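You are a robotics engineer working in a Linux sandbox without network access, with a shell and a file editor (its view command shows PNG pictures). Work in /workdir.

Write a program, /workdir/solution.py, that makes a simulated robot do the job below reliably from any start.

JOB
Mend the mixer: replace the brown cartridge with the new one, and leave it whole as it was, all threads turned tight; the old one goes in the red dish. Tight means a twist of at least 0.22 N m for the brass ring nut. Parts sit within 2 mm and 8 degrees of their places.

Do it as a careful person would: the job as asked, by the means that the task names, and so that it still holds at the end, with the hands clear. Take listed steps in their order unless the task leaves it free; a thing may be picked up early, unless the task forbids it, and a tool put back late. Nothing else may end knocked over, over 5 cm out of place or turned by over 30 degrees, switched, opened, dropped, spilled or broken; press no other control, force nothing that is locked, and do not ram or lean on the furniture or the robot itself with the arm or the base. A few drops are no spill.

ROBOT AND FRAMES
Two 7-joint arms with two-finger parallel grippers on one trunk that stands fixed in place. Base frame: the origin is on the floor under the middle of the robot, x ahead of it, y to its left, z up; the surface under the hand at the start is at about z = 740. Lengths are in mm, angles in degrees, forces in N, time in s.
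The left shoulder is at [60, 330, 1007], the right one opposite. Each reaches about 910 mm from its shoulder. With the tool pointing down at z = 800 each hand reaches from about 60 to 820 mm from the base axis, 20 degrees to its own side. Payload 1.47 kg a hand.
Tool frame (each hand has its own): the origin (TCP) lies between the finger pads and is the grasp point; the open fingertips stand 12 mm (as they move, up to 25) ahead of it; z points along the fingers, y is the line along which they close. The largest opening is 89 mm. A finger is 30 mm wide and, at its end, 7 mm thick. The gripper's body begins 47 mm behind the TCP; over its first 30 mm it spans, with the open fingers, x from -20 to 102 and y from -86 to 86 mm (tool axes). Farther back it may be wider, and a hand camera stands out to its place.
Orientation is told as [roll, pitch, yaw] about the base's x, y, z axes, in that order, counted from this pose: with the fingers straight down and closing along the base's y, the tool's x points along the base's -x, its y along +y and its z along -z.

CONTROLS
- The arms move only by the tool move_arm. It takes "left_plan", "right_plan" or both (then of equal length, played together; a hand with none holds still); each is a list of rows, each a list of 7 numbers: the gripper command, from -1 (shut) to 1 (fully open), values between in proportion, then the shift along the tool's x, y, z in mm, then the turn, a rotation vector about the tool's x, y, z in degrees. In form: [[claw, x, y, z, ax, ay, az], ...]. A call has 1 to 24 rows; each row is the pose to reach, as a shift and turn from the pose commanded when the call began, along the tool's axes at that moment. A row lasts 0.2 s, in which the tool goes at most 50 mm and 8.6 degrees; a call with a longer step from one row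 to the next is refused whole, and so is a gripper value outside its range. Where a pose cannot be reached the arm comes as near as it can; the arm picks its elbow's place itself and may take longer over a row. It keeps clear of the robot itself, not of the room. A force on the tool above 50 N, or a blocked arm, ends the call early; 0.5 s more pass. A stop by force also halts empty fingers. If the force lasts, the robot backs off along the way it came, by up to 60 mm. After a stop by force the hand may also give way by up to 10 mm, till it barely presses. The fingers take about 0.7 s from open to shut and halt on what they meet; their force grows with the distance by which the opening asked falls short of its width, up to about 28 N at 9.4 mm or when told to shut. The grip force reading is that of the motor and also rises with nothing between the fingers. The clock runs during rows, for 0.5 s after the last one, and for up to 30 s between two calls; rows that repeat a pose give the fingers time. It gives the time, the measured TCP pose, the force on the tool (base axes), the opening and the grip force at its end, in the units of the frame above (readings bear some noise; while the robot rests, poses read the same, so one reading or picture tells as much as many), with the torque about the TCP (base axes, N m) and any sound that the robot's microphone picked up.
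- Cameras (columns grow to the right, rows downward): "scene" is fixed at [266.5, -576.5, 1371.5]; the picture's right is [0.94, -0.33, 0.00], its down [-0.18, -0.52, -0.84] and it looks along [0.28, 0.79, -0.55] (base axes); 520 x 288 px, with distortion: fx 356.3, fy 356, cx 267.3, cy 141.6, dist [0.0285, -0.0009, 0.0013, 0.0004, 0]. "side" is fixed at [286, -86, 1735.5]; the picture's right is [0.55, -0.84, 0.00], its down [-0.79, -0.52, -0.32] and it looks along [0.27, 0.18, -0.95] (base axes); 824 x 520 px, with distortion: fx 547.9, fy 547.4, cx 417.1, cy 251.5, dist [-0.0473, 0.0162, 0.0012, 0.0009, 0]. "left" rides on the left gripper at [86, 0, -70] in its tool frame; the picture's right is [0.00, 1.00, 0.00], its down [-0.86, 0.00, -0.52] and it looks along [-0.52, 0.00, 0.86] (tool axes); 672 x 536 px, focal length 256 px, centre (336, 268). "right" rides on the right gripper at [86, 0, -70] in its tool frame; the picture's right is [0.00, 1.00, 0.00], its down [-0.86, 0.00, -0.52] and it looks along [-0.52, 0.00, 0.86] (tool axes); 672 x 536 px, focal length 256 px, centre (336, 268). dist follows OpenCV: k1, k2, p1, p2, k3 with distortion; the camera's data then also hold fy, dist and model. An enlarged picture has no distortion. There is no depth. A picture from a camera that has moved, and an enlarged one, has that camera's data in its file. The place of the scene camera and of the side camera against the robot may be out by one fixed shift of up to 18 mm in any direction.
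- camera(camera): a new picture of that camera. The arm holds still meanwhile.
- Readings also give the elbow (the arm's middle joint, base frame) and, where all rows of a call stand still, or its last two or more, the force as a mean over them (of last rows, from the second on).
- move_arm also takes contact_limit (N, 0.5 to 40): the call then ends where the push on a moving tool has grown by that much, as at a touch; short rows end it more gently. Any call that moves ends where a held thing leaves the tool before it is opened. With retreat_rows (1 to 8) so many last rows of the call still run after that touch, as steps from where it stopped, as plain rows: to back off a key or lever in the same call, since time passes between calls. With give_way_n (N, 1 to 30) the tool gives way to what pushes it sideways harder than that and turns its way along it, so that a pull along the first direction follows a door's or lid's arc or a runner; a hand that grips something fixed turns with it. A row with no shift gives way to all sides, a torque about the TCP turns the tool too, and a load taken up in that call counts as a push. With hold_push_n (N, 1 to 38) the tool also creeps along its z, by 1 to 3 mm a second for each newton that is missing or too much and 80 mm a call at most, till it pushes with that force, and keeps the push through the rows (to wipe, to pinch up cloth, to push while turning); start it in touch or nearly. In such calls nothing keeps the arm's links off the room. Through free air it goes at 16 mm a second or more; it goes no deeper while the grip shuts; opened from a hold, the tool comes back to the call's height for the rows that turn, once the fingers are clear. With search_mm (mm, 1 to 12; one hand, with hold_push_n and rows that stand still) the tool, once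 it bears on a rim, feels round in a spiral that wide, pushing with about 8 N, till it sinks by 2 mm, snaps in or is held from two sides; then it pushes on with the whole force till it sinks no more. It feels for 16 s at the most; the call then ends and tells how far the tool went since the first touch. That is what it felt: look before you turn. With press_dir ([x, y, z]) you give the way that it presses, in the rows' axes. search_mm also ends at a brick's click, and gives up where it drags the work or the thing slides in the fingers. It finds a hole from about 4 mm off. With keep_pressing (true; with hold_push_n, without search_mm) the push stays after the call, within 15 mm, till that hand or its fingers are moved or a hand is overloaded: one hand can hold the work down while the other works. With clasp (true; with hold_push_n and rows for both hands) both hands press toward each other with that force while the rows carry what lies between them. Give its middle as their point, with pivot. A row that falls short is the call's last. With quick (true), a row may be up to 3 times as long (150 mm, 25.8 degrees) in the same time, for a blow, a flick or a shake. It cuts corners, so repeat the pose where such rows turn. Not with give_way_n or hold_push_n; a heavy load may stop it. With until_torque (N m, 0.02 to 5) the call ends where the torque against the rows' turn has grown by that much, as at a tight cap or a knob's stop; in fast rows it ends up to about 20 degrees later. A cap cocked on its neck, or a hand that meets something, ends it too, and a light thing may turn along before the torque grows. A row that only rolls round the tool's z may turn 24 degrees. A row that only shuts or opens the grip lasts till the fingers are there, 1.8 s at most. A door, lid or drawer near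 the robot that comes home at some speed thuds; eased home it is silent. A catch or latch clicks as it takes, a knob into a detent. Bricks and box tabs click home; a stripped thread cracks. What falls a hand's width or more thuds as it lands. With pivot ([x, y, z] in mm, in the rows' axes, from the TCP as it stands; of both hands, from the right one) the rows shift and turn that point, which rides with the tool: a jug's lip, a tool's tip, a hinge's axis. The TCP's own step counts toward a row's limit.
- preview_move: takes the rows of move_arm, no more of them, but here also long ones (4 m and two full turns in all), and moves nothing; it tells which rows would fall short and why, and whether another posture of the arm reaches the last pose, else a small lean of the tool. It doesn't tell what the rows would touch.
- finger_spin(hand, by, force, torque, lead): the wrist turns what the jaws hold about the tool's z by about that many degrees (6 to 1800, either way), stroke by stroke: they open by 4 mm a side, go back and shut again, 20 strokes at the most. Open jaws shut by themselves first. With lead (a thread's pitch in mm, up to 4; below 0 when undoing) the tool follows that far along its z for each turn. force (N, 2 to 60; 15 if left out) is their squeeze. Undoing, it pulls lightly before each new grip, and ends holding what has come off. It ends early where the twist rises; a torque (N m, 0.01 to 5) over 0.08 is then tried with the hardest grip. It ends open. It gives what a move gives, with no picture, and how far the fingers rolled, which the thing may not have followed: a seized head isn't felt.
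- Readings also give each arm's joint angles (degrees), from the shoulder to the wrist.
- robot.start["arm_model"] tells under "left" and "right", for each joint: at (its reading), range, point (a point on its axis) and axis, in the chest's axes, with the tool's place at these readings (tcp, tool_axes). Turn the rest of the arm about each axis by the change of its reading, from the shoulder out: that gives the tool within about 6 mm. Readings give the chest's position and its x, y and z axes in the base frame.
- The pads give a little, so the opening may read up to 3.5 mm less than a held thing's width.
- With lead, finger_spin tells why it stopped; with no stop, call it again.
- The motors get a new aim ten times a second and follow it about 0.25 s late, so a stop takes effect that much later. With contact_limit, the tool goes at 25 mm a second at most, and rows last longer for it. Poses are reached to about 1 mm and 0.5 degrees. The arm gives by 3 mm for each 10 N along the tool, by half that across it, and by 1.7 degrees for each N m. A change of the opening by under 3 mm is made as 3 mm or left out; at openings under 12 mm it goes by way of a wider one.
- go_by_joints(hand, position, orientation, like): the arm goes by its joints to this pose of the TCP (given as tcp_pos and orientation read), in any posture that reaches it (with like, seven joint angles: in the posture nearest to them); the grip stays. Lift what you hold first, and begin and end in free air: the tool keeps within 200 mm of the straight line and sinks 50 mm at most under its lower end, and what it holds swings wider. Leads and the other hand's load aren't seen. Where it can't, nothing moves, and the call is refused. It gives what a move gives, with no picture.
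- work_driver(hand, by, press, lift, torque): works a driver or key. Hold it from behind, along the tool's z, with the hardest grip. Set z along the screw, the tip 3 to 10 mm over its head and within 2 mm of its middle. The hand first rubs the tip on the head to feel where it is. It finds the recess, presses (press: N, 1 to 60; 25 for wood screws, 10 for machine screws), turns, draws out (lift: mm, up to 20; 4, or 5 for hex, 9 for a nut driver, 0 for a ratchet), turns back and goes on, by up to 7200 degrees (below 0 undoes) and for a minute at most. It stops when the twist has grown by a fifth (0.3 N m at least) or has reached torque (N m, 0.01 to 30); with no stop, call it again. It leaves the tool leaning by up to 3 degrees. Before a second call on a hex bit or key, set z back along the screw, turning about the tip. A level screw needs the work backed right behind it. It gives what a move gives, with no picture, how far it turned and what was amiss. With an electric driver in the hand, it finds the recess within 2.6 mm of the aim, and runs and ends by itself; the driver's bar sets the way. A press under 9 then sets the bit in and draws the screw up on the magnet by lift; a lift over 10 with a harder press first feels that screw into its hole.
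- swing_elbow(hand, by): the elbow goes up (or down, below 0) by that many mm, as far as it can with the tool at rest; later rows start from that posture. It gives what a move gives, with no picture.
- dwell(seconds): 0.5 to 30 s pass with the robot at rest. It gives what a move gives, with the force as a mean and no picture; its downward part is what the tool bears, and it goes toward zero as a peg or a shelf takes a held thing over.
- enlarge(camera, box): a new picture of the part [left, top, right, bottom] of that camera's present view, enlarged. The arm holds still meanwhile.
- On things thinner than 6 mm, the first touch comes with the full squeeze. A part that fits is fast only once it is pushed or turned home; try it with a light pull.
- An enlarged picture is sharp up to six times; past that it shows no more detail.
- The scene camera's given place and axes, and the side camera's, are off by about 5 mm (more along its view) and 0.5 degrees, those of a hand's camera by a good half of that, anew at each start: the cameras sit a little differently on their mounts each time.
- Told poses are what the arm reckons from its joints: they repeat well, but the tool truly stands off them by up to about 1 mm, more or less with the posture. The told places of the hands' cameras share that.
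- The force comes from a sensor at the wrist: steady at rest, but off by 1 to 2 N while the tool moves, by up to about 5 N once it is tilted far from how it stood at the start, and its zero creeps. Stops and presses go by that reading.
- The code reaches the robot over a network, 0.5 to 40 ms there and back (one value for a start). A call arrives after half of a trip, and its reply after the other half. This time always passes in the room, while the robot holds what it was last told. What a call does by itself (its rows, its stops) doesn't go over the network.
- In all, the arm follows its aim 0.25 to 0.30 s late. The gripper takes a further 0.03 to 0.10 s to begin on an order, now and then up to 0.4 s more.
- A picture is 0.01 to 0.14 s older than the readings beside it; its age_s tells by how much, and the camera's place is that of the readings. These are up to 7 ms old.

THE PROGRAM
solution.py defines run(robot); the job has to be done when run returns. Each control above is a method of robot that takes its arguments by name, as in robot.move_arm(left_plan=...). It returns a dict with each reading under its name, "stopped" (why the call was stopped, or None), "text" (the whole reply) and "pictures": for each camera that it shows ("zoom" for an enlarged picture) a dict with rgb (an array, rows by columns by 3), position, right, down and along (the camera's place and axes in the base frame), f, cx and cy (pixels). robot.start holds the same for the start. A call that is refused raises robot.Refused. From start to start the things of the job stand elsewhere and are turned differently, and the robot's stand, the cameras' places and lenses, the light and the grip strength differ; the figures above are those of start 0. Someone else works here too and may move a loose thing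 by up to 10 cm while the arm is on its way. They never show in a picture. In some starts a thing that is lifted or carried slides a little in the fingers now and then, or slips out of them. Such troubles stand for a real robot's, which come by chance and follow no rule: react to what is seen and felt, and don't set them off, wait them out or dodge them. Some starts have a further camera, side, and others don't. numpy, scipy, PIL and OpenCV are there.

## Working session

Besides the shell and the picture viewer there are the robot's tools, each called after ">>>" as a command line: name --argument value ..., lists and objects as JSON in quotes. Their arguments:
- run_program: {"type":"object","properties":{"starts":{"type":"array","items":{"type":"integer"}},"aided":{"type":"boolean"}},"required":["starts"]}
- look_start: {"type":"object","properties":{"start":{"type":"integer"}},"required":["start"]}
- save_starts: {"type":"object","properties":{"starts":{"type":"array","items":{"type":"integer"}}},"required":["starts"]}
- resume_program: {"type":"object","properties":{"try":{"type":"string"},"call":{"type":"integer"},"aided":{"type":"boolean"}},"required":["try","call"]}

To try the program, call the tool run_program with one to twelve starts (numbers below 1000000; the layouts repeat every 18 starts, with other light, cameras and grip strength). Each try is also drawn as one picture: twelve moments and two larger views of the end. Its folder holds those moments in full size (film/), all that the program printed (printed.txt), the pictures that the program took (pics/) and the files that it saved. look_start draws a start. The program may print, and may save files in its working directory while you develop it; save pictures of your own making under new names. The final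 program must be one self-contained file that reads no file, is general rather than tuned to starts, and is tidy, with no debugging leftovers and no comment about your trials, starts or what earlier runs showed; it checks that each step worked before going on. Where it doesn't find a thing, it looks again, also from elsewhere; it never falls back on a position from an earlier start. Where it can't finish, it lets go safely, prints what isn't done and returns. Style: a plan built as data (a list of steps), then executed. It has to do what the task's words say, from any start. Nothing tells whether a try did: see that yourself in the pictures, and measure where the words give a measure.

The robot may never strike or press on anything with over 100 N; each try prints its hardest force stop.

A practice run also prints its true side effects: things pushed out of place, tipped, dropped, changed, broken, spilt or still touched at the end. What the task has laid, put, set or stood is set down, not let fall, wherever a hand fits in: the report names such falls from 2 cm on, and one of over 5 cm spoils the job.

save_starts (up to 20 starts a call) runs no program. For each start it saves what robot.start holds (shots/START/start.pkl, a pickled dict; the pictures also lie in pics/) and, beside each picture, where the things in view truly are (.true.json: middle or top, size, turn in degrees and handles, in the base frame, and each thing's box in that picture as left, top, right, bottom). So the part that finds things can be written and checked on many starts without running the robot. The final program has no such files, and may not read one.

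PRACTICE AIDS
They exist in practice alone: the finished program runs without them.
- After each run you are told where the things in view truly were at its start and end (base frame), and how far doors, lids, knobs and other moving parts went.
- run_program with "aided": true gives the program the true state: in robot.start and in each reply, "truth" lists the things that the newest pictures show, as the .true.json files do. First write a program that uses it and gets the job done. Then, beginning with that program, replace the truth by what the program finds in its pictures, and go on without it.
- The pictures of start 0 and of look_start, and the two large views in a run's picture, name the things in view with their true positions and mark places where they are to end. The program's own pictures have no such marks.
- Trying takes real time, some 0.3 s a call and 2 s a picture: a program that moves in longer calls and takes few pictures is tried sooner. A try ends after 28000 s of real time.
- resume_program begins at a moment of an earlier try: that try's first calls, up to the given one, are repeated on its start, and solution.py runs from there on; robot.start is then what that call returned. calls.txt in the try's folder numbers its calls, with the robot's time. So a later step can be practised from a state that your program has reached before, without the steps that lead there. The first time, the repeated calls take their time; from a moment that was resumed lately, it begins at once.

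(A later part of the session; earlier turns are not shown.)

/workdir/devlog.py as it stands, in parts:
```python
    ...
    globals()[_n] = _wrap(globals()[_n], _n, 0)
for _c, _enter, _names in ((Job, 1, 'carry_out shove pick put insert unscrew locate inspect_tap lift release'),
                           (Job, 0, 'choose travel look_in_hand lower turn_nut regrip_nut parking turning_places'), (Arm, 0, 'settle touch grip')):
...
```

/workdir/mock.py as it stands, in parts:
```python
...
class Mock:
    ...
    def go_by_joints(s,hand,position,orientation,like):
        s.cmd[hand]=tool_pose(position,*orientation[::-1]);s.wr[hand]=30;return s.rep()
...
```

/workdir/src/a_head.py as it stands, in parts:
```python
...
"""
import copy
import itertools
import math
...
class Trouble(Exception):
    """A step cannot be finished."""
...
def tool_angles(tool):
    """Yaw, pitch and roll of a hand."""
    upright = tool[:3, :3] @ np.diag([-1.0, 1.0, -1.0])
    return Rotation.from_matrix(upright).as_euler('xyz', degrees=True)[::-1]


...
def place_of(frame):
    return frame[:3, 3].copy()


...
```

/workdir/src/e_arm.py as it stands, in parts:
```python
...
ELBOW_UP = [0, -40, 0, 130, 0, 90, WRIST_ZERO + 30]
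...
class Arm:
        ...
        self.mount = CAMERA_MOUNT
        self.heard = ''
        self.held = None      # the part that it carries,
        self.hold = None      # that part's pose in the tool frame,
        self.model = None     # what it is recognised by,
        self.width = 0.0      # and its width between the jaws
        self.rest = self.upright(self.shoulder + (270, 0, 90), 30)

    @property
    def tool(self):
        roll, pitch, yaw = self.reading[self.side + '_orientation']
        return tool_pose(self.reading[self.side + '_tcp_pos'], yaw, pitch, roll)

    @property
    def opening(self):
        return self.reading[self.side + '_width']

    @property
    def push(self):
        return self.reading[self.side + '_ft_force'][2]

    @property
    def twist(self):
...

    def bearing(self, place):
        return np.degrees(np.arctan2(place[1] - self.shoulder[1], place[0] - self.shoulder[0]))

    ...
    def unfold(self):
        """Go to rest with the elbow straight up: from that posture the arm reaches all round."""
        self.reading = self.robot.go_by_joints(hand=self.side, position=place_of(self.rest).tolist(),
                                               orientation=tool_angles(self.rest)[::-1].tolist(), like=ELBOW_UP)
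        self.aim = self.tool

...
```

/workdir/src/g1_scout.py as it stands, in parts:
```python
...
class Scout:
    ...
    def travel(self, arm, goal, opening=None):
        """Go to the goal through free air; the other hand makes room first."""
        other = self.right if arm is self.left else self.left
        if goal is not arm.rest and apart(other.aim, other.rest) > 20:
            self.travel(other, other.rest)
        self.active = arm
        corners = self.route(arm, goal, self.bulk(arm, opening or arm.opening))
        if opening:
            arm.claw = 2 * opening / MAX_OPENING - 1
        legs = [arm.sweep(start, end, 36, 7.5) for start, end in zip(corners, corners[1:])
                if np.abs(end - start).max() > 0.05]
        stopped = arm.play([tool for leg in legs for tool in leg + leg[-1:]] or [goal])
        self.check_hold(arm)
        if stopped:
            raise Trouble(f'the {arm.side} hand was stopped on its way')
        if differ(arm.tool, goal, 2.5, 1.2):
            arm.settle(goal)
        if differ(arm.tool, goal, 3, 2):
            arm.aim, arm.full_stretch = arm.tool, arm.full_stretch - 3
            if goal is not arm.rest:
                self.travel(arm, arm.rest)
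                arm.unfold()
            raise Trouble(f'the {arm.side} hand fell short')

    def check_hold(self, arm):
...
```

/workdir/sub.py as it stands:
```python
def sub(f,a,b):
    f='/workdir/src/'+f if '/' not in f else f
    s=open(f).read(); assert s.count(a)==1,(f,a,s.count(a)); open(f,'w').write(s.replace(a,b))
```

```bash
cd /workdir && awk '$1>=296' runs/023_start45/trace.txt | cut -c1-190; echo; awk '$1>=122 && $1<=142' runs/023_start41/trace.txt | cut -c1-220
```

```text
 296  510.6     find_on_tap(dome, P[627.9, 91.1, 857.0, -179.6, 0.0]) -> (0.80, P[628.1, 91.4, 857.0, -179.6, 0.0])
 296  510.6   = inspect_tap -> 
 296  510.6   locate(lever)
 296  510.6   choose(lever, list1) -> Move(3 left hold P[0.0, -0.0, 28.2, 30.0, 180.0] -> P[628.1, 91.4, 879.0, 179.2, 0.0])
 296  510.6   pick(lever, Move(3 left hold P[0.0, -0.0, 28.2, 30.0, 180.0] -> P[628.1, 91.4, 879.0, 179.2, 0.0]))
 297  514.2     travel(left, T[580.8, 263.0, 813.0, 30.0, 0.0, 0.0], 66.80) -> None at T[580.5, 262.9, 812.5, 29.8, -0.0, 0.1] w 66.8 F [0.5, -0.7, -0.4] tw 0.00 snap
 298  514.2     find_part(lever, P[580.8, 263.0, 749.3, -180.0, 0.0]) -> (0.00, P[573.7, 262.3, 749.3, -44.7, 0.0])
 298  514.2   = pick -> False
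 298  514.2   locate(lever)
 299  517.2     travel(left, T[580.8, 263.0, 959.0, 22.7, 0.0, 0.0], 89.00) -> None at T[580.2, 262.6, 959.0, 22.5, -0.1, 0.0] w 88.8 F [0.7, -0.8, 0.0] tw 0.00 snap
 300  517.2     candidates(lever, 0, [580.8, 263.0, 769.0]) -> list5
 301  517.2     find_part(lever, P[608.8, 187.0, 749.0, -179.6, 0.0]) -> (0.81, P[609.4, 185.9, 749.2, -167.1, 0.0])
 301  517.2   choose(lever, list1) -> None
 301  517.2   parking(lever) -> list300
 301  517.2   choose(lever, list300) -> None
 301  517.2   shove(lever)
 303  528.6     travel(left, T[604.8, 207.0, 808.3, -140.0, 0.0, 0.0], 89.00) -> None at T[604.3, 207.0, 807.8, -140.1, -0.2, 0.0] w 88.8 F [0.8, -1.1, 0.1] tw 0.00 snap
 304  528.6     find_part(lever, P[609.4, 185.9, 749.2, -167.1, 0.0]) -> (0.89, P[610.0, 185.8, 749.6, -166.8, 0.0])
 305  529.9     settle(left, T[605.4, 206.9, 808.7, -140.0, 0.0, 0.0]) -> None at T[605.6, 206.8, 809.3, -140.1, -0.1, 0.0] w 88.8 F [0.6, -1.0, 0.2] tw 0.00 snap
 306  532.3     touch(left, P[605.4, 206.9, 773.2, 40.0, 180.0], 4, 4) -> False at P[605.7, 207.6, 773.3, 39.9, 179.7] w 88.8 F [0.7, -0.9, 0.2] tw 0.01 snap
 307  534.5     touch(left, P[586.2, 229.9, 773.2, 40.0, 180.0], 6, 4) -> False at P[586.7, 229.2, 773.6, 39.9, 179.6] w 88.8 F [1.0, -1.1, 0.3] tw 0.03 snap
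 308  535.4   locate(lever)
 310  543.8     travel(left, T[609.4, 185.9, 959.0, 15.3, 0.0, 0.0], 89.00) -> None at T[609.7, 185.8, 959.2, 15.4, 0.0, 0.0] w 88.8 F [0.8, -1.0, -0.1] tw 0.01 snap
 311  543.8     candidates(lever, 0, [609.4, 185.9, 769.0]) -> list5
 312  543.8     find_part(lever, P[589.4, 203.9, 749.0, -179.6, 0.0]) -> (0.82, P[589.4, 203.1, 749.2, -148.8, 0.0])
 312  543.8   choose(lever, list1) -> None
 312  543.8   parking(lever) -> list300
 312  543.8   choose(lever, list300) -> Move(63 left hold T[1.4, -0.8, 28.2, 150.0, -4.0, 0.0] -> P[655.9, 288.1, 749.0, -120.0, 0.0])
 312  543.8   pick(lever, Move(63 left hold T[1.4, -0.8, 28.2, 150.0, -4.0, 0.0] -> P[655.9, 288.1, 749.0, -120.0, 0.0]))
 313  548.3     travel(left, T[587.7, 203.1, 812.9, 1.2, -4.0, 0.0], 66.80) -> None at T[588.0, 203.2, 812.7, 1.3, -4.1, 0.2] w 66.8 F [0.4, -1.1, 0.0] tw 0.01 snap
 314  548.3     find_part(lever, P[589.4, 203.1, 749.2, -148.8, 0.0]) -> (0.83, P[589.0, 203.1, 749.1, -148.5, 0.0])
 314  548.3     settle(left, T[587.4, 203.1, 812.8, 1.5, -4.0, 0.0], 1.20) -> None at T[588.0, 203.2, 812.7, 1.3, -4.1, 0.2] w 66.8 F [0.4, -1.1, 0.0] tw 0.01 snap
 315  551.1     touch(left, T[587.4, 203.1, 777.3, 1.5, -4.0, 0.0], 5, 5) -> False at T[588.0, 203.0, 777.3, 1.4, -4.1, 0.1] w 66.8 F [0.7, -1.1, 0.2] tw 0.02 snap
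 316  551.1     find_part(lever, P[589.0, 203.1, 749.1, -148.5, 0.0]) -> (0.84, P[589.0, 202.9, 749.1, -147.9, 0.0])
 317  552.4     settle(left, T[587.3, 202.8, 777.3, 2.1, -4.0, 0.0]) -> None at T[587.0, 202.4, 777.7, 1.9, -4.1, 0.2] w 66.8 F [0.7, -1.0, 0.1] tw 0.02 snap
 318  553.8     grip(left, 0) -> None at T[587.0, 202.7, 777.8, 1.9, -4.1, 0.2] w 44.5 F [0.5, -1.1, 0.0] tw 0.02 snap
 318  553.8     lift(left, lever, 35.00)
 319  556.1       touch(left, T[587.3, 202.8, 812.3, 2.1, -4.0, 0.0], 16, 4) -> False at T[587.0, 202.7, 812.3, 1.9, -4.1, 0.2] w 44.5 F [0.4, -0.9, -1.4] tw 0.01 snap
 320  556.1       find_in_hand(P[589.0, 202.9, 783.6, -147.9, 0.0]) -> (0.78, P[588.7, 202.8, 783.9, -148.1, 0.1])
 320  556.1       look_in_hand(left) -> True hold T[1.6, -0.8, 28.4, 150.0, -4.2, 0.3]
 320  556.1     = lift -> True
 320  556.1   = pick -> True
 320  556.1   put(left)
 321  560.1     travel(left, T[654.5, 287.1, 812.4, 30.0, -4.2, 0.3]) -> None at T[654.0, 287.4, 812.7, 29.9, -4.4, 0.4] w 44.5 F [0.7, -1.2, -1.2] tw 0.04 snap
 322  560.1     find_in_hand(P[655.5, 288.4, 784.3, -120.1, 0.2]) -> (0.75, P[656.1, 288.8, 783.9, -120.3, 0.7])
 322  560.1     look_in_hand(left) -> True hold T[1.9, -1.1, 28.9, 150.2, -3.8, 0.2]
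 324  565.4     touch(left, T[654.1, 287.0, 766.8, 30.2, -3.8, 0.2], 3, 2.50) -> True at T[653.7, 286.6, 778.0, 30.0, -4.1, 0.1] w 44.5 F [0.4, -1.4, 0.5] tw 0.02 snap
 324  565.4     lower(left, T[654.1, 287.0, 777.8, 30.2, -3.8, 0.2], 4) -> 0.16 at T[653.7, 286.6, 778.0, 30.0, -4.1, 0.1] w 44.5 F [0.4, -1.4, 0.5] tw 0.02 snap
 324  565.4     release(left, P[655.9, 288.1, 749.0, -120.0, 0.0])
 325  566.5       grip(left, 66.80) -> None at T[653.7, 286.6, 778.0, 30.0, -4.1, 0.1] w 66.8 F [0.6, -0.9, -0.1] tw 0.02 snap
 327  567.5     find_part(lever, P[655.9, 288.1, 749.0, -120.0, 0.0]) -> (0.84, P[655.5, 287.8, 749.2, -120.5, 0.0])
 327  567.5   = put -> True
 327  567.5   locate(lever)
 327  567.5   locate(lever)
 327  567.5   choose(lever, list1) -> Move(8 left hold P[0.0, -0.0, 28.2, 15.0, 180.0] -> P[628.1, 91.4, 879.0, 179.2, 0.0])
 327  567.5   pick(lever, Move(8 left hold P[0.0, -0.0, 28.2, 15.0, 180.0] -> P[628.1, 91.4, 879.0, 179.2, 0.0]))
 328  571.0     travel(left, T[655.5, 287.8, 812.9, 74.5, 0.0, 0.0], 66.80) -> None at T[655.4, 288.3, 812.4, 74.9, 0.4, 0.2] w 66.8 F [0.7, -0.9, 0.1] tw 0.01 snap
 329  571.0     find_part(lever, P[655.5, 287.8, 749.2, -120.5, 0.0]) -> (0.83, P[655.6, 287.7, 749.2, -120.6, 0.0])
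 332  573.7     settle(left, T[655.6, 287.7, 812.9, 74.4, 0.0, 0.0], 1.20) -> None at T[655.4, 286.9, 812.7, 74.4, -0.1, -0.3] w 66.8 F [0.6, -1.0, -0.1] tw 0.02 snap
 333  575.9     touch(left, T[655.6, 287.7, 777.4, 74.4, 0.0, 0.0], 5, 5) -> False at T[655.5, 287.0, 777.5, 74.4, -0.1, -0.3] w 66.8 F [0.8, -1.2, -0.2] tw 0.01 snap
 334  575.9     find_part(lever, P[655.6, 287.7, 749.2, -120.6, 0.0]) -> (0.89, P[655.8, 287.6, 749.3, -120.7, 0.0])
 334  575.9     settle(left, T[655.8, 287.6, 777.5, 74.3, 0.0, 0.0]) -> None at T[655.5, 287.0, 777.5, 74.4, -0.1, -0.3] w 66.8 F [0.8, -1.2, -0.2] tw 0.01 snap
 335  578.1     grip(left, 0) -> None at T[655.7, 287.2, 777.7, 74.4, 0.2, -0.4] w 44.9 F [0.4, -0.9, 0.1] tw 0.00 snap
 335  578.1     lift(left, lever, 35.00)
 336  580.5       touch(left, T[655.6, 287.7, 812.4, 74.4, 0.0, 0.0], 16, 4) -> False at T[655.3, 287.6, 812.7, 74.4, 0.2, -0.3] w 44.9 F [0.7, -1.1, -1.1] tw 0.00 snap
 337  580.5       find_in_hand(P[655.4, 288.0, 784.3, -120.7, 0.1]) -> (0.73, P[655.4, 287.6, 784.0, -121.0, 0.5])
 337  580.5       look_in_hand(left) -> True hold P[-0.2, -0.2, 28.7, 15.4, 179.2]
 337  580.5     = lift -> True
 337  580.5   = pick -> True
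 337  580.5   insert(left)
 338  585.8     travel(left, T[628.3, 91.6, 937.7, 14.6, 0.7, -0.4]) -> None at T[626.5, 91.5, 938.4, 14.4, 0.5, -0.6] w 44.9 F [0.8, -1.1, -0.8] tw 0.01 snap
 339  585.8     find_in_hand(P[626.4, 91.2, 909.7, 179.0, 0.2]) -> (0.78, P[626.2, 91.2, 909.8, 178.9, 0.3])
 339  585.8     look_in_hand(left) -> True hold T[-0.4, -0.3, 28.6, -164.5, 0.8, -0.4]
 340  585.8     find_flat(BLOCK, P[628.1, 91.4, 857.0, -179.6, 0.0], 100, 15) -> (0.46, P[608.9, 169.6, 857.0, 179.4, 0.0])
 341  587.8     settle(left, T[628.5, 91.7, 937.6, 14.7, 0.8, -0.4], 1.20) -> None at T[628.7, 92.3, 937.6, 14.5, 0.6, -0.6] w 44.9 F [1.1, -0.8, -1.4] tw 0.01 snap
 342  589.2     touch(left, T[628.5, 91.7, 921.6, 14.7, 0.8, -0.4], 5, 4) -> False at T[629.1, 91.4, 921.9, 14.4, 0.5, -0.6] w 44.9 F [1.1, -0.6, -1.1] tw 0.00 snap
 343  590.0     settle(left, T[628.5, 91.7, 921.6, 14.7, 0.8, -0.4], 0.50) -> None at T[628.7, 91.7, 921.4, 14.5, 0.5, -0.6] w 44.9 F [0.8, -0.6, -1.1] tw 0.01 snap
 344  592.0     touch(left, T[628.5, 91.7, 896.6, 14.7, 0.8, -0.4], 3, 2.50) -> True at T[628.4, 91.8, 908.4, 14.5, 0.5, -0.6] w 44.9 F [0.5, -1.2, 0.0] tw 0.01 snap
 344  592.0     lower(left, T[628.5, 91.7, 907.6, 14.7, 0.8, -0.4], 2.20) -> 0.84 at T[628.4, 91.8, 908.4, 14.5, 0.5, -0.6] w 44.9 F [0.5, -1.2, 0.0] tw 0.01 snap
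 344  592.0     release(left, P[628.1, 91.4, 879.0, 179.2, 0.0])
 345  593.1       grip(left, 66.80) -> None at T[628.4, 91.8, 908.4, 14.4, 0.5, -0.6] w 66.8 F [0.5, -0.7, 0.3] tw 0.01 snap
 346  594.1   inspect_tap()
 347  596.3     travel(left, T[628.1, 91.4, 940.0, 2.2, 0.0, 0.0], 89.00) -> None at T[628.2, 92.0, 939.2, 2.6, 0.3, -0.0] w 88.8 F [0.5, -0.7, -0.6] tw 0.01 snap
 348  596.3     find_flat(BLOCK, P[628.1, 91.4, 857.0, -179.6, 0.0], 12, 6) -> (0.86, P[627.9, 91.0, 857.0, -179.6, 0.0])
 349  596.3     find_on_tap(lever, P[627.9, 91.0, 857.0, -179.6, 0.0]) -> (0.75, P[627.9, 91.6, 879.0, 179.6, 0.0])
 349  596.3   = inspect_tap -> 
 350  598.2   grip(left, 0) -> None at T[628.3, 92.0, 939.8, 2.6, 0.3, -0.0] w 0.0 F [0.7, -0.8, -0.2] tw 0.00 snap
 352  600.9   touch(left, T[627.7, 91.0, 925.4, 2.2, 0.0, 0.0], 3, 2.50) -> True at T[628.5, 90.8, 929.6, 2.6, 0.2, 0.0] w 0.0 F [0.5, -1.0, 1.2] tw 0.01 
 359  606.2   HEARD snap
 360  607.5   inspect_tap()
 361  609.7     travel(left, T[627.9, 91.6, 940.0, 2.2, 0.0, 0.0], 89.00) -> None at T[626.9, 92.7, 939.9, 2.1, -0.1, -0.1] w 88.8 F [1.0, -1.0, 0.3] tw 0.01 snap
 362  609.7     find_flat(BLOCK, P[627.9, 91.6, 857.0, -179.6, 0.0], 12, 6) -> (0.85, P[627.6, 91.0, 857.0, -179.6, 0.0])
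 363  609.7     find_on_tap(lever, P[627.6, 91.0, 857.0, -179.6, 0.0]) -> (0.77, P[628.3, 91.4, 878.1, 179.6, 0.0])
 363  609.7   = inspect_tap -> 
 363  609.7 carry_out(see that the old cartridge is in the dish)
 363  609.7   locate(old cartridge)
 364  612.8   travel(left, T[553.7, -106.1, 957.2, -11.2, -6.9, -4.0], 89.00) -> None at T[552.4, -106.5, 957.4, -11.2, -6.9, -4.0] w 88.8 F [1.0, -0.7, 0.2] tw -0.01 snap
 365  612.8   find_flat(DISH, P[574.7, -123.1, 749.0, 0.4, 0.0], 48, 90) -> (0.83, P[573.3, -123.7, 749.0, 0.1, 0.0])
 365  612.8   find_dish(P[605.9, 88.1, 749.0, 180.0, 0.0]) -> (0.83, P[573.3, -123.7, 749.0, 0.1, 0.0])
 366  612.8   find_part(old cartridge, P[575.4, -123.7, 753.0, -177.4, 0.0]) -> (0.72, P[575.3, -124.1, 753.0, -177.8, 0.0])
 366  612.8 carry_out(take the hands away)
 367  618.9   travel(left, T[330.1, 329.8, 1097.2, 30.0, 0.0, 0.0], 89.00) -> None at T[329.4, 329.7, 1096.8, 30.1, 0.0, 0.2] w 88.8 F [0.8, -1.2, -0.1] tw 0.01 snap
 368  620.7   travel(right, T[330.1, -330.2, 1097.2, -30.0, 0.0, 0.0], 89.00) -> None at T[331.1, -330.3, 1097.2, -30.0, 0.1, 0.0] w 88.8 F [-0.2, 0.0, -0.1] tw 0.01 

 123  211.7     settle(left, T[472.1, -171.9, 855.2, -0.9, -0.5, 0.3]) -> None at T[490.4, -93.2, 943.0, -0.6, -0.9, -0.4] w 24.0 F [-0.7, -0.3, -0.5] tw 0.01 poppop
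 127  217.7     settle(left, T[330.0, 330.0, 1097.1, 30.0, 0.0, 0.0]) -> None at T[330.3, 329.8, 1096.4, 29.8, 0.3, 0.0] w 24.0 F [-0.4, -0.3, -0.8] tw 0.00 poppop
 127  217.7     travel(left, T[330.0, 330.0, 1097.1, 30.0, 0.0, 0.0]) -> None at T[330.3, 329.8, 1096.4, 29.8, 0.3, 0.0] w 24.0 F [-0.4, -0.3, -0.8] tw 0.00 poppop
 128  220.3     !! travel: Trouble('the left hand fell short')
 128  220.3   !! put: Trouble('the left hand fell short')
 128  220.3   put(left)
 128  220.3     parking(old cartridge) -> list288
 130  226.9     travel(left, T[479.3, -84.9, 851.3, 19.4, -0.5, 0.3]) -> None at T[480.2, -84.9, 852.7, 19.8, -0.7, 0.1] w 24.0 F [-0.4, 0.0, -0.7] tw 0.00 poppop
 131  226.9     find_in_hand(P[481.6, -84.2, 785.5, -159.6, 0.3]) -> (0.79, P[481.7, -84.2, 785.6, -159.8, 0.6])
 131  226.9     look_in_hand(left) -> True hold P[1.0, 0.4, 67.1, -0.4, 179.7]
 131  226.9     parking(old cartridge) -> list288
 133  232.8     touch(left, T[479.6, -84.8, 805.1, 19.6, -0.1, 0.3], 3, 2.50) -> True at T[481.3, -85.2, 815.3, 19.8, -0.3, 0.3] w 24.0 F [-0.1, -0.2, 0.3] tw 0.01 poppop
 133  232.8     lower(left, T[479.6, -84.8, 816.1, 19.6, -0.1, 0.3], 4) -> -0.84 at T[481.3, -85.2, 815.3, 19.8, -0.3, 0.3] w 24.0 F [-0.1, -0.2, 0.3] tw 0.01 poppop
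 133  232.8     release(left, P[480.4, -84.1, 749.0, -160.0, 0.0])
 134  233.9       grip(left, 46.00) -> None at T[481.3, -85.2, 815.3, 19.8, -0.3, 0.3] w 45.6 F [-0.3, 0.0, 0.0] tw 0.00 poppop
 136  235.1     find_part(old cartridge, P[480.4, -84.1, 749.0, -160.0, 0.0]) -> (0.81, P[481.8, -84.8, 748.9, -159.8, 0.0])
 136  235.1   = put -> True
 136  235.1   locate(old cartridge)
 137  238.4   travel(left, T[473.3, -171.5, 959.0, -20.5, 0.0, 0.0], 89.00) -> None at T[472.5, -170.6, 958.5, -20.5, 0.0, -0.1] w 88.8 F [-0.3, 0.0, 0.0] tw 0.00 poppop
 138  238.4   find_flat(DISH, P[474.8, -173.2, 749.0, 179.9, 0.0], 48, 90) -> (0.83, P[472.0, -174.1, 749.0, 179.8, 0.0])
 138  238.4   find_flat(DISH, P[592.2, 124.0, 749.0, 159.7, 0.0], 48, 90) -> (0.19, P[580.1, 161.9, 749.0, -110.4, 0.0])
 138  238.4   find_dish(P[505.9, 40.8, 749.0, 179.8, 0.0]) -> (0.83, P[472.0, -174.1, 749.0, 179.8, 0.0])
 139  238.4   find_part(old cartridge, P[481.8, -84.8, 748.9, -159.8, 0.0]) -> (0.78, P[481.1, -85.4, 748.8, -160.2, 0.0])
 139  238.4   locate(old cartridge)
 139  238.4   choose(old cartridge, list324) -> Move(6 left hold P[-0.0, 0.0, 66.4, -15.0, 180.0] -> P[472.0, -174.1, 753.0, -160.2, 0.0])
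 139  238.4   pick(old cartridge, Move(6 left hold P[-0.0, 0.0, 66.4, -15.0, 180.0] -> P[472.0, -174.1, 753.0, -160.2, 0.0]))
 140  242.8     travel(left, T[481.1, -85.4, 864.2, 4.8, 0.0, 0.0], 46.00) -> None at T[480.5, -84.9, 863.7, 4.7, 0.1, 0.0] w 45.6 F [-0.1, -0.3, -0.2] tw 0.00 poppop
 141  242.8     find_part(old cartridge, P[481.1, -85.4, 748.8, -160.2, 0.0]) -> (0.79, P[481.8, -84.8, 748.7, -159.3, 0.0])
 142  243.9     settle(left, T[481.8, -84.8, 864.1, 5.7, 0.0, 0.0], 1.20) -> None at T[482.0, -85.0, 864.2, 5.7, 0.1, 0.0] w 45.6 F [-0.2, -0.1, -0.2] tw 0.01 poppop
```

```bash
cd /workdir && cat showlog.py; python showlog.py 023_start48 360 372 | cut -c1-330; python showlog.py 023_start41 118 128 | cut -c1-400
```

```text
import pickle,sys,numpy as np
def show(run,a=0,b=10**9,things=()):
    L=pickle.load(open(f'runs/{run}/log.pkl','rb'))
    for i,(n,kw,r) in enumerate(L):
        if not a<=i<=b: continue
        h='right' if 'right_plan' in kw or kw.get('hand')=='right' else 'left'
        if n in('camera','enlarge'):
            print(i,n,kw.get('tag',''),[(t['name'][-9:],t['centre'],t['yaw'],t['tilt']) for t in r.get('truth',[]) if 'centre' in t and any(k in t['name'] for k in things)]);continue
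        if h+'_tcp_pos' not in r: print(i,n);continue
        ex={k:v for k,v in kw.items() if 'plan' not in k}
        pl=kw.get(h+'_plan')
        print(i,h[0],r['t'],len(pl) if pl else n,np.round(pl[-1],1).tolist() if pl and '-v' in sys.argv else '',ex or '',r[h+'_tcp_pos'],r[h+'_orientation'],'F',r[h+'_ft_force'],'Tz',r[h+'_ft_torque'][2],'w',r[h+'_width'],(r['stopped'] or '')[-70:-50] and 'STOP '+r['stopped'].split('): ')[-1][:28],r.get('heard',''))
if __name__=='__main__':
    show(sys.argv[1],int(sys.argv[2]),int(sys.argv[3]),[s for s in sys.argv[4:] if s!='-v'])
360 l 611.4 2   [625.5, -10.3, 939.6] [-0.1, -0.3, -6.0] F [-0.8, 0.3, 0.0] Tz 0.01 w 0.0  
361 l 612.1 1   [626.2, -11.0, 939.2] [-0.1, -0.3, -6.0] F [-0.5, 0.0, 0.1] Tz 0.01 w 0.0  
362 l 614.0 6  {'contact_limit': 3} [626.5, -10.7, 928.7] [-0.1, -0.2, -6.0] F [-0.6, 0.3, 0.4] Tz 0.01 w 0.0 STOP the force on the tool change 
363 l 614.7 1   [626.5, -10.8, 928.6] [-0.1, -0.3, -6.0] F [-1.7, 0.9, 3.5] Tz 0.01 w 0.0  
364 l 615.4 1   [626.5, -10.9, 928.5] [-0.2, -0.3, -6.1] F [-2.6, 1.5, 6.3] Tz 0.0 w 0.0  
365 l 616.2 1   [626.5, -11.0, 928.4] [-0.2, -0.4, -6.1] F [-3.6, 2.0, 8.8] Tz 0.0 w 0.0  
366 l 616.9 1   [626.5, -11.1, 928.3] [-0.2, -0.4, -6.1] F [-5.0, 3.0, 12.5] Tz -0.01 w 0.0  
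367 l 617.7 1   [626.7, -11.2, 928.2] [-0.1, -0.2, -6.1] F [-5.6, 3.6, 14.5] Tz -0.02 w 0.0  
368 l 618.4 1   [626.6, -11.5, 928.2] [-0.1, -0.3, -6.2] F [-7.4, 4.7, 18.3] Tz -0.03 w 0.0  
369 l 619.1 1   [627.0, -11.2, 927.1] [-0.2, -0.4, -6.2] F [-6.0, 4.3, 19.8] Tz -0.03 w 0.0  snap
370 l 620.3 3   [626.5, -10.9, 939.5] [0.1, 0.0, -6.1] F [-0.2, 0.2, -0.4] Tz 0.01 w 0.0  pop
371 l 622.5 8   [626.3, -10.5, 939.2] [0.2, 0.2, -6.1] F [-0.5, -0.2, 0.0] Tz 0.01 w 88.8  snap
372 camera  []
118 l 204.7 14  {'contact_limit': 9} [526.1, 39.3, 938.2] [0.1, -0.2, -0.4] F [-0.3, -0.2, -0.7] Tz 0.0 w 24.0  
119 enlarge  []
120 l 208.7 16   [493.7, -85.4, 957.7] [0.2, -0.5, -0.7] F [-0.5, -0.2, -0.7] Tz 0.0 w 24.0  
121 l 209.4 5   [492.3, -89.3, 950.6] [-0.4, -0.9, -0.6] F [-0.3, -0.2, -0.4] Tz 0.01 w 24.0  
122 l 210.9 5   [492.0, -89.9, 950.4] [-0.4, -0.9, -0.6] F [-0.3, -0.2, -0.5] Tz 0.0 w 24.0  
123 l 211.7 5   [490.4, -93.2, 943.0] [-0.4, -0.9, -0.6] F [-0.7, -0.3, -0.5] Tz 0.01 w 24.0  
124 l 212.4 24   [492.2, -92.3, 953.4] [-0.8, -0.8, -0.1] F [-0.5, -0.3, -0.6] Tz 0.0 w 24.0  
125 l 216.2 16   [328.8, 330.2, 1096.4] [-0.3, -0.1, 30.3] F [-0.1, -0.4, -0.6] Tz 0.0 w 24.0  
126 l 216.9 1   [330.2, 329.6, 1097.9] [0.4, -0.1, 29.8] F [-0.2, -0.3, -0.6] Tz 0.0 w 24.0  
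127 l 217.7 1   [330.3, 329.8, 1096.4] [0.0, 0.3, 29.8] F [-0.4, -0.3, -0.8] Tz 0.0 w 24.0  
128 l 220.3 go_by_joints  {'hand': 'left', 'position': [330.0, 330.0, 1097.1], 'orientation': [0.0, 0.0, 29.999999999999996], 'like': [0, -40, 0, 130, 0, 90, -146.0]} [330.1, 329.8, 1096.8] [0.2, 0.1, 29.9] F [-0.5, -0.3, -0.4] Tz 0.0 w 24.0  
```

```bash
cd /workdir && python - <<'EOF'
import pickle
L=pickle.load(open('runs/023_start41/log.pkl','rb'))
for i in (3,4,20,60,100,110,118,120,121,123,124,125,128,130,137,145,146,147):
    n,kw,r=L[i]
    if 'left_joint angles' in r: print(i,n,r['left_tcp_pos'],r['left_joint angles'],r['left_elbow'],'|',r['right_tcp_pos'],r['right_joint angles'],r['right_elbow'])
print(L[120][2]['text'][:1500])
print(L[121][2]['text'][:1500])
print(L[0][2]['arm_model']['left'])
EOF
```

```text
3 move_arm [528.1, 40.6, 957.3] [19.3, 16.4, 14.3, 98.2, -4.6, 66.1, -146.6] [180.1, 274.1, 1273.9] | [330.1, -329.7, 1097.0] [2.0, -40.0, -1.3, 129.8, -0.8, 90.2, -149.0] [-88.1, -336.2, 1265.0]
60 move_arm [527.2, 39.3, 883.1] [32.4, 20.0, -0.6, 105.3, 0.4, 54.6, -117.9] [187.1, 249.9, 1263.8] | [330.1, -329.7, 1096.9] [2.2, -40.0, -1.3, 129.8, -0.9, 90.2, -149.0] [-88.2, -337.1, 1265.0]
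100 move_arm [527.3, 40.0, 889.1] [68.4, 25.0, -41.9, 104.5, 19.6, 57.6, 138.9] [150.9, 195.0, 1256.0] | [330.1, -329.8, 1096.9] [2.2, -40.0, -1.4, 129.8, -0.9, 90.2, -148.9] [-88.2, -337.1, 1265.0]
110 move_arm [501.6, 177.9, 940.0] [114.9, -16.3, -90.8, 120.1, -19.2, 60.6, 14.9] [143.0, 383.1, 1287.9] | [330.1, -329.7, 1097.0] [2.3, -40.0, -1.4, 129.8, -0.9, 90.2, -148.9] [-88.2, -337.1, 1265.0]
118 move_arm [526.1, 39.3, 938.2] [151.7, -52.4, -93.9, 97.1, -53.2, 82.6, -115.4] [291.0, 395.0, 1183.0] | [330.1, -329.7, 1096.9] [2.3, -40.0, -1.4, 129.8, -0.9, 90.2, -148.9] [-88.2, -337.1, 1265.0]
120 move_arm [493.7, -85.4, 957.7] [175.4, -63.0, -89.8, 79.4, -64.0, 95.1, -104.7] [323.9, 299.2, 1139.9] | [330.1, -329.8, 1097.0] [2.3, -40.0, -1.4, 129.8, -0.9, 90.2, -148.9] [-88.2, -337.1, 1265.0]
121 move_arm [492.3, -89.3, 950.6] [174.9, -63.5, -89.9, 80.9, -64.6, 93.5, -103.9] [326.0, 301.1, 1137.9] | [330.1, -329.8, 1096.9] [2.3, -40.0, -1.4, 129.8, -0.9, 90.2, -148.9] [-88.2, -337.1, 1265.0]
123 move_arm [490.4, -93.2, 943.0] [175.4, -65.2, -89.2, 81.1, -66.3, 93.8, -103.0] [329.0, 298.9, 1131.0] | [330.1, -329.7, 1096.9] [2.3, -40.0, -1.4, 129.8, -0.9, 90.2, -148.9] [-88.2, -337.1, 1265.0]
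124 move_arm [492.2, -92.3, 953.4] [175.4, -64.5, -88.7, 80.2, -65.6, 94.4, -103.1] [327.0, 299.1, 1133.9] | [330.1, -329.8, 1096.9] [2.3, -40.0, -1.4, 129.8, -0.9, 90.2, -148.9] [-88.2, -337.1, 1265.0]
125 move_arm [328.8, 330.2, 1096.4] [97.0, -77.9, -35.7, 124.2, -42.8, 122.2, -87.7] [123.9, 602.0, 1109.9] | [330.1, -329.8, 1096.9] [2.3, -40.0, -1.4, 129.8, -0.9, 90.2, -148.9] [-88.2, -337.1, 1265.0]
128 go_by_joints [330.1, 329.8, 1096.8] [1.6, -39.9, -0.9, 129.7, -0.8, 90.3, -149.2] [-86.9, 335.0, 1265.9] | [330.1, -329.8, 1096.9] [2.3, -40.0, -1.4, 129.8, -1.0, 90.2, -148.9] [-88.2, -337.1, 1265.0]
130 move_arm [480.2, -84.9, 852.7] [25.4, 31.8, 23.5, 95.6, -15.6, 55.6, -105.6] [227.0, 227.1, 1231.1] | [330.1, -329.7, 1096.9] [2.3, -40.0, -1.4, 129.8, -1.0, 90.2, -148.9] [-88.2, -337.1, 1265.0]
137 move_arm [472.5, -170.6, 958.5] [31.6, 41.5, 31.8, 64.3, -20.7, 79.4, -139.9] [238.9, 187.0, 1197.0] | [330.1, -329.8, 1096.9] [2.3, -40.0, -1.5, 129.8, -1.0, 90.2, -148.9] [-88.2, -337.1, 1265.0]
145 move_arm [481.2, -83.6, 815.4] [22.5, 35.9, 26.4, 96.8, -19.2, 51.8, -117.8] [245.2, 228.0, 1217.2] | [330.1, -329.7, 1097.0] [2.4, -40.0, -1.5, 129.8, -1.0, 90.2, -148.9] [-88.2, -337.1, 1265.0]
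146 move_arm [481.9, -84.7, 814.1] [22.8, 36.0, 26.0, 97.0, -19.6, 51.2, -116.9] [245.0, 226.9, 1216.0] | [330.1, -329.7, 1096.9] [2.4, -40.0, -1.5, 129.8, -1.0, 90.2, -148.9] [-88.2, -337.1, 1265.0]
147 move_arm [481.8, -84.7, 814.1] [22.8, 35.9, 26.1, 97.0, -19.6, 51.2, -116.9] [244.8, 227.0, 1216.8] | [330.1, -329.7, 1096.9] [2.4, -40.0, -1.5, 129.8, -1.0, 90.2, -148.9] [-88.2, -337.1, 1265.0]
t: 208.7
left_tcp_pos: [493.7, -85.4, 957.7]
left_orientation: [0.2, -0.5, -0.7]
left_ft_force: [-0.5, -0.2, -0.7]
left_ft_torque: [0.03, -0.06, 0.0]
left_width: 24.0
left_grip_force: 27.6
left_joint angles: [175.4, -63.0, -89.8, 79.4, -64.0, 95.1, -104.7]
left_elbow: [323.9, 299.2, 1139.9]
left hand out of reach, approached as far as the arm can: row 8 (row 8: joint 1 at its end (1 is at the shoulder); short by 8.0 mm and 0.0 degrees)
right_tcp_pos: [330.1, -329.8, 1097.0]
right_orientation: [-0.1, 0.0, -29.9]
right_ft_force: [-0.1, 0.3, 0.1]
right_ft_torque: [-0.04, -0.01, 0.0]
right_width: 88.8
right_grip_force: 0.1
right_joint angles: [2.3, -40.0, -1.4, 129.8, -0.9, 90.2, -148.9]
right_elbow: [-88.2, -337.1, 1265.0]
left joints allow a turn about the tool's z of: [70.0, -280.0]
chest position: [0.0, -0.0, 1007.1]
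chest axes: [[1.0, 0.0, 0.0], [0.0, 1.0, 0.0], [0.0, 0.0, 1.0]]
t: 209.4
left_tcp_pos: [492.3, -89.3, 950.6]
left_orientation: [-0.4, -0.9, -0.6]
left_ft_force: [-0.3, -0.2, -0.4]
left_ft_torque: [0.03, -0.04, 0.01]
left_width: 24.0
left_grip_force: 27.5
left_joint angles: [174.9, -63.5, -89.9, 80.9, -64.6, 93.5, -103.9]
left_elbow: [326.0, 301.1, 1137.9]
left hand out of reach, approached as far as the arm can: row 1 (row 1: joint 1 at its end (1 is at the shoulder); short by 19.0 mm and 0.0 degrees)
right_tcp_pos: [330.1, -329.8, 1096.9]
right_orientation: [0.0, 0.0, -29.9]
right_ft_force: [-0.2, 0.2, 0.1]
right_ft_torque: [-0.03, -0.03, 0.01]
right_width: 88.8
right_grip_force: 0.1
right_joint angles: [2.3, -40.0, -1.4, 129.8, -0.9, 90.2, -148.9]
right_elbow: [-88.2, -337.1, 1265.0]
left joints allow a turn about the tool's z of: [70.0, -280.0]
chest position: [0.0, -0.0, 1007.1]
chest axes: [[1.0, 0.0, 0.0], [0.0, 1.0, 0.0], [0.0, 0.0, 1.0]]
{'at': [63.38, -21.12, -23.2, 109.98, -8.18, 89.59, -138.39], 'range': [[-175.0, 175.0], [-116.0, 118.0], [-175.0, 175.0], [-3.0, 181.0], [-175.0, 175.0], [-95.0, 178.0], [-175.0, 175.0]], 'point': [[60.0, 330.0, 0.0], [60.0, 330.0, 0.0], [12.7, 424.4, 273.3], [51.4, 393.4, 290.7], [315.0, 173.6, 364.9], [315.0, 173.6, 364.9], [371.8, 123.2, 267.8]], 'axis': [[0.0, 0.0, -1.0], [0.894, 0.4481, 0.0], [0.1614, -0.3221, -0.9329], [0.657, 0.7404, -0.1419], [-0.7473, 0.6645, 0.0075], [0.6645, 0.7473, 0.0003], [0.0001, -0.0005, 1.0]], 'slides': [False, False, False, False, False, False, False], 'tcp': [371.8, 123.3, 118.0], 'tool_axes': [[-1.0, 0.0005, 0.0001], [0.0005, 1.0, 0.0005], [-0.0001, 0.0005, -1.0]]}
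```

```bash
cd /workdir && for s in 44 53 58 41 42 43 45 46 47 48; do python - <<EOF
import pickle
L=pickle.load(open('runs/023_start$s/log.pkl','rb'))
for i,(n,kw,r) in enumerate(L):
    if 'snap' in str(r.get('heard','')):
        print($s,i,[ (round(x[2]['left_tcp_pos'][2],1), x[2]['left_ft_force']) for x in L[i-1:i+1] if 'left_tcp_pos' in x[2]], r['left_orientation'], L[i+1][2].get('heard'), L[i+1][2].get('left_tcp_pos'), (L[i+1][2].get('stopped') or '')[:60])
EOF
done
```

```text
44 350 [(902.9, [-5.6, 2.1, 16.3]), (902.2, [-7.8, 2.2, 19.8])] [-0.2, -0.3, 8.1] None [528.9, 189.4, 939.6] 
44 389 [(929.5, [-7.9, 2.2, 16.5]), (928.9, [-6.7, 2.8, 17.7])] [-0.2, -0.2, 8.2] None [528.6, 189.7, 940.0] 
53 346 [(902.4, [-4.6, 1.4, 14.7]), (901.5, [-6.0, 1.9, 16.6])] [-0.3, -0.4, 7.9] None [677.9, 138.1, 940.1] 
53 388 [(928.6, [-5.9, 1.7, 16.9]), (928.1, [-7.5, 2.5, 20.1])] [-0.1, -0.4, 8.1] None [677.5, 138.9, 940.1] 
58 332 [(901.9, [-3.6, 0.5, 14.2]), (901.6, [-6.5, 2.8, 18.8])] [-0.2, -0.4, 7.9] None [676.7, 138.3, 939.4] 
58 377 [(928.2, [-7.9, 3.4, 18.9]), (927.3, [-6.4, 3.1, 20.9])] [0.1, -0.4, 7.9] None [676.7, 139.2, 939.3] 
41 293 [(902.2, [-4.8, 3.1, 16.3]), (901.6, [-4.7, 2.2, 17.7])] [-0.2, -0.4, -7.2] None [527.4, 39.9, 939.4] 
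41 334 [(928.9, [-5.2, 4.6, 19.7]), (928.0, [-7.4, 5.8, 22.2])] [0.1, -0.1, -6.8] None [527.7, 39.5, 940.3] 
42 293 [(902.4, [-4.9, 1.3, 15.3]), (901.5, [-6.4, 1.5, 17.1])] [-0.3, -0.2, 8.0] None [678.3, 138.6, 940.0] 
42 333 [(928.9, [-5.8, 1.6, 17.2]), (928.0, [-9.3, 3.0, 21.0])] [-0.4, -0.2, 7.7] None [678.4, 139.3, 938.4] 
43 276 [(903.2, [-3.0, 3.2, 17.0]), (902.2, [-4.5, 4.8, 21.5])] [0.2, -0.1, 8.5] None [528.0, 189.3, 917.3] stopped in row 3 (left hand): the held thing left the tool; 
43 334 [(929.9, [-1.4, 0.7, 13.2]), (929.0, [-3.6, 2.5, 17.6])] [0.2, -0.1, 8.4] None [527.0, 190.8, 939.9] 
45 289 [(902.5, [-4.3, 1.3, 16.3]), (901.7, [-6.4, 2.0, 18.2])] [-0.1, -0.2, 2.7] None [626.7, 91.1, 939.6] 
45 359 [(928.9, [-5.6, 1.5, 19.7]), (928.1, [-5.8, 2.4, 21.7])] [-0.2, -0.1, 2.6] None [627.5, 91.6, 939.7] 
46 284 [(902.3, [-5.2, 1.1, 16.6]), (901.8, [-7.1, 1.7, 18.9])] [0.1, -0.4, 11.2] None [627.0, 190.2, 939.6] 
46 319 [(929.0, [-4.3, 0.5, 16.1]), (928.1, [-5.6, 1.3, 18.1])] [-0.3, -0.1, 11.4] None [625.6, 191.6, 939.0] 
47 307 [(901.4, [-3.6, 1.7, 17.4]), (901.5, [-7.6, 3.4, 21.7])] [-0.3, -0.5, -2.0] None [627.4, 39.4, 940.3] 
47 344 [(928.6, [-8.8, 5.1, 20.0]), (928.1, [-8.7, 5.4, 22.0])] [-0.3, -0.3, -1.9] None [627.0, 38.4, 939.0] 
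48 327 [(901.6, [-4.6, 2.2, 15.1]), (900.9, [-6.8, 3.3, 18.7])] [-0.1, -0.4, -5.7] None [626.1, -10.4, 912.2] stopped in row 4 (left hand): the held thing left the tool; 
48 369 [(928.2, [-7.4, 4.7, 18.3]), (927.1, [-6.0, 4.3, 19.8])] [-0.2, -0.4, -6.2] pop [626.5, -10.9, 939.5] 
48 371 [(939.5, [-0.2, 0.2, -0.4]), (939.2, [-0.5, -0.2, 0.0])] [0.2, 0.2, -6.1] None None 
```

```bash
cd /workdir && python - <<'EOF'
import pickle,glob,numpy as np,os
for d in sorted(glob.glob('runs/0*')):
    if d[5:8] < '014' or not os.path.exists(d+'/log.pkl'): continue
    L=pickle.load(open(d+'/log.pkl','rb'))
    J=np.array([r['left_joint angles'] for n,k,r in L[3:] if 'left_joint angles' in r]); E=np.array([r['left_elbow'] for n,k,r in L[3:] if 'left_joint angles' in r])
    if len(J)==0: continue
    short=[i for i,(n,k,r) in enumerate(L) if 'out of reach' in r.get('text','')]
    big=[i for i,(n,k,r) in enumerate(L) if i>3 and 'left_joint angles' in r and abs(r['left_joint angles'][0])>100]
    print(d[5:], 'j1',J[:,0].min(),J[:,0].max(),'j3',J[:,2].min(),J[:,2].max(),'elbow z min',E[:,2].min(),'short',short[:8],'big',big[:1],big[-1:])
EOF
```

```text
014_start19 j1 -10.6 45.6 j3 -41.3 21.0 elbow z min 1116.9 short [] big [] []
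014_start22 j1 11.4 38.5 j3 -34.5 9.0 elbow z min 1184.0 short [] big [] []
014_start26 j1 -16.6 59.8 j3 -44.8 20.5 elbow z min 1110.0 short [] big [] []
014_start32 j1 0.0 59.8 j3 -53.8 19.7 elbow z min 1105.9 short [] big [] []
015_start20 j1 4.6 63.6 j3 -47.8 17.8 elbow z min 1128.1 short [] big [] []
015_start21 j1 3.3 71.9 j3 -50.8 19.6 elbow z min 1150.0 short [] big [] []
015_start22 j1 11.3 38.3 j3 -34.3 9.2 elbow z min 1056.8 short [] big [] []
015_start24 j1 -3.3 151.3 j3 -162.2 10.0 elbow z min 1116.9 short [] big [704] [706]
015_start33 j1 -1.8 47.9 j3 -49.5 13.9 elbow z min 1137.9 short [] big [] []
015_start37 j1 -0.7 45.4 j3 -40.9 23.1 elbow z min 1125.7 short [] big [] []
016_start23 j1 13.9 123.5 j3 -114.4 15.4 elbow z min 1128.9 short [] big [179] [188]
016_start24 j1 -3.6 46.9 j3 -52.5 17.9 elbow z min 1073.9 short [79] big [] []
016_start25 j1 8.6 91.3 j3 -84.1 6.8 elbow z min 1231.9 short [] big [] []
016_start27 j1 13.1 64.0 j3 -62.0 11.1 elbow z min 1107.0 short [] big [] []
016_start28 j1 0.0 59.9 j3 -62.0 9.6 elbow z min 1122.0 short [] big [] []
016_start29 j1 11.9 63.1 j3 -58.2 13.5 elbow z min 1114.0 short [] big [] []
016_start30 j1 10.3 60.8 j3 -52.3 16.8 elbow z min 1151.9 short [] big [] []
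016_start31 j1 13.4 63.7 j3 -61.1 12.6 elbow z min 1116.9 short [] big [] []
016_start34 j1 -9.0 58.7 j3 -44.5 30.1 elbow z min 1203.0 short [] big [] []
016_start35 j1 -18.5 53.5 j3 -52.3 19.7 elbow z min 1081.9 short [] big [] []
016_start40 j1 -23.3 47.5 j3 -53.4 27.9 elbow z min 1054.0 short [] big [] []
017_start0 j1 -15.3 61.3 j3 -45.9 14.0 elbow z min 1114.1 short [] big [] []
017_start25 j1 -25.6 73.4 j3 -61.8 6.7 elbow z min 1099.0 short [] big [] []
018_start17 j1 -16.3 57.9 j3 -54.3 16.6 elbow z min 1078.1 short [] big [] []
018_start24 j1 -2.4 46.8 j3 -50.3 16.6 elbow z min 1101.9 short [] big [] []
018_start35 j1 -13.2 56.5 j3 -58.2 19.1 elbow z min 1074.9 short [] big [] []
018_start4 j1 -14.3 69.5 j3 -62.4 15.1 elbow z min 1057.1 short [] big [] []
018_start8 j1 -12.0 40.7 j3 -39.9 24.8 elbow z min 1111.1 short [] big [] []
019_start17 j1 -8.4 15.6 j3 -12.7 28.4 elbow z min 1138.9 short [] big [] []
020_start17 j1 -8.4 16.3 j3 -13.1 18.5 elbow z min 1139.0 short [] big [] []
021_start17 j1 -11.1 16.8 j3 -14.7 28.3 elbow z min 1129.1 short [] big [] []
022_start13 j1 -57.7 72.6 j3 -58.6 54.0 elbow z min 1025.0 short [] big [] []
022_start25 j1 8.8 148.6 j3 -150.4 6.1 elbow z min 1083.9 short [] big [125] [224]
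022_start9 j1 7.2 69.0 j3 -58.2 11.2 elbow z min 1073.0 short [] big [] []
023_start41 j1 -14.2 175.4 j3 -98.0 38.1 elbow z min 1109.9 short [120, 121, 122, 123, 124] big [110] [124]
023_start42 j1 -2.8 47.2 j3 -50.8 16.3 elbow z min 1113.9 short [] big [] []
023_start43 j1 11.9 162.7 j3 -131.1 4.1 elbow z min 1119.8 short [] big [110] [339]
023_start44 j1 -11.0 64.0 j3 -49.7 6.3 elbow z min 1110.0 short [] big [] []
023_start45 j1 12.7 64.5 j3 -63.8 11.0 elbow z min 1108.2 short [] big [] []
023_start46 j1 -6.1 59.5 j3 -61.9 16.7 elbow z min 1122.1 short [] big [] []
023_start47 j1 9.1 62.9 j3 -57.3 14.9 elbow z min 1116.9 short [] big [] []
023_start48 j1 9.7 62.2 j3 -54.9 15.2 elbow z min 1139.7 short [] big [] []
023_start53 j1 -20.3 48.6 j3 -51.3 16.1 elbow z min 1064.0 short [] big [] []
023_start58 j1 -22.5 61.9 j3 -58.0 32.5 elbow z min 1062.0 short [] big [] []
```

```bash
cd /workdir && cp -r src src_023 && python - <<'EOF'
from sub import sub
sub('a_head.py', "import copy\n", "import contextlib\nimport copy\n")
sub('e_arm.py', """    def bearing(self, place):
""", """    @property
    def wound_up(self):
        \"\"\"Whether the shoulder's first joint has wandered far toward its end.\"\"\"
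        return abs(self.reading[self.side + '_joint angles'][0]) > 95

    def bearing(self, place):
""")
sub('e_arm.py', """        self.reading = self.robot.go_by_joints(hand=self.side, position=place_of(self.rest).tolist(),
                                               orientation=tool_angles(self.rest)[::-1].tolist(), like=ELBOW_UP)
""", """        with contextlib.suppress(self.robot.Refused):
            self.reading = self.robot.go_by_joints(hand=self.side, position=place_of(self.rest).tolist(),
                                                   orientation=tool_angles(self.rest)[::-1].tolist(), like=ELBOW_UP)
""")
sub('g1_scout.py', """            self.travel(other, other.rest)
        self.active = arm
""", """            self.travel(other, other.rest)
        if goal is not arm.rest and arm.wound_up and not arm.held:
            self.unwind(arm)
        self.active = arm
""")
sub('g1_scout.py', """                self.travel(arm, arm.rest)
                arm.unfold()
            raise Trouble(f'the {arm.side} hand fell short')
""", """                self.unwind(arm)
            raise Trouble(f'the {arm.side} hand fell short')

    def unwind(self, arm):
        self.travel(arm, arm.rest)
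        arm.unfold()
""")
EOF
sed -i "s/'carry_out shove pick/'carry_out unwind shove pick/" devlog.py
./build.sh dev; awk 'length>120 {print FILENAME": "FNR}' src/*; timeout 500 python mock.py 0 4 2>&1 | tail -4; cat fuzz.py | head -60
```

```text
1876 solution.py
The mixer is mended and the old cartridge is in the dish.
0 t 404 cpu 4 picks 6 []
The mixer is mended and the old cartridge is in the dish.
4 t 492 cpu 8 picks 8 []
exec(open('mock.py').read().split("if __name__")[0])
import io,contextlib
def trial(seed):
    global M
    rng=np.random.default_rng(seed);st=int(rng.integers(18));T=common.truth(st);ax=np.array(T['chrome dome cover']['centre'],float)
    d=T.get('red dish');dish=pose((*(d.get('centre') or d['top'])[:2],BOARD),d['yaw']+90)
    for _ in range(200):
        m=Mock(st,dish=dish);R=m.room;p=R.parts['new'];f=m.P['new cartridge']
        sh=level(rng.uniform(0,360),rng.uniform(20,100))
        if rng.random()<.4 or lies(f):
            a=rng.uniform(0,360) if not lies(f) else axis_heading(f)+rng.uniform(-30,30)
            f=pose(place_of(f)+sh,a,90)@pose(yaw=rng.uniform(0,360));fl=R.floor(apply(f,[(0,0,0),(0,0,30)]));f[2,3]=fl[0]+17.5
        else:
            f=pose(place_of(f)+sh,rng.uniform(0,360));fl=R.floor(place_of(f)+level(np.arange(0,360,90),12));f[2,3]=fl[0]
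        if np.ptp(fl)>0 or fl[0] not in (TABLE,BOARD): continue
        p.pose=None;P=apply(f,part_points(p.kind))*(1,1,0)+(0,0,BOARD)
        if min(t.gap(P).min() for t in R.things(p,False))>3 and P[:,0].max()<ax[0]+215: break
    M=Mock(st,new=f,dish=dish);os.makedirs(f'/tmp/fz{seed}',exist_ok=True);os.chdir(f'/tmp/fz{seed}');o=io.StringIO();t0=time.time()
    try:
        with contextlib.redirect_stdout(o): run(M)
    finally: os.chdir('/workdir')
    L=o.getvalue().strip().split('\n')
    print(seed,'st',st,'lying' if lies(f) else 'stand',np.round(place_of(f)-ax)[:2],round(axis_heading(f)) if lies(f) else '','t %.0f cpu %.0f picks %d'%(M.t,time.time()-t0,M.picks),M.notes[:3],'OK' if L[-1].startswith('The mixer') else 'FAIL',set(L[:-1]) or '',flush=True)
for seed in eval(sys.argv[1]): trial(seed)
```

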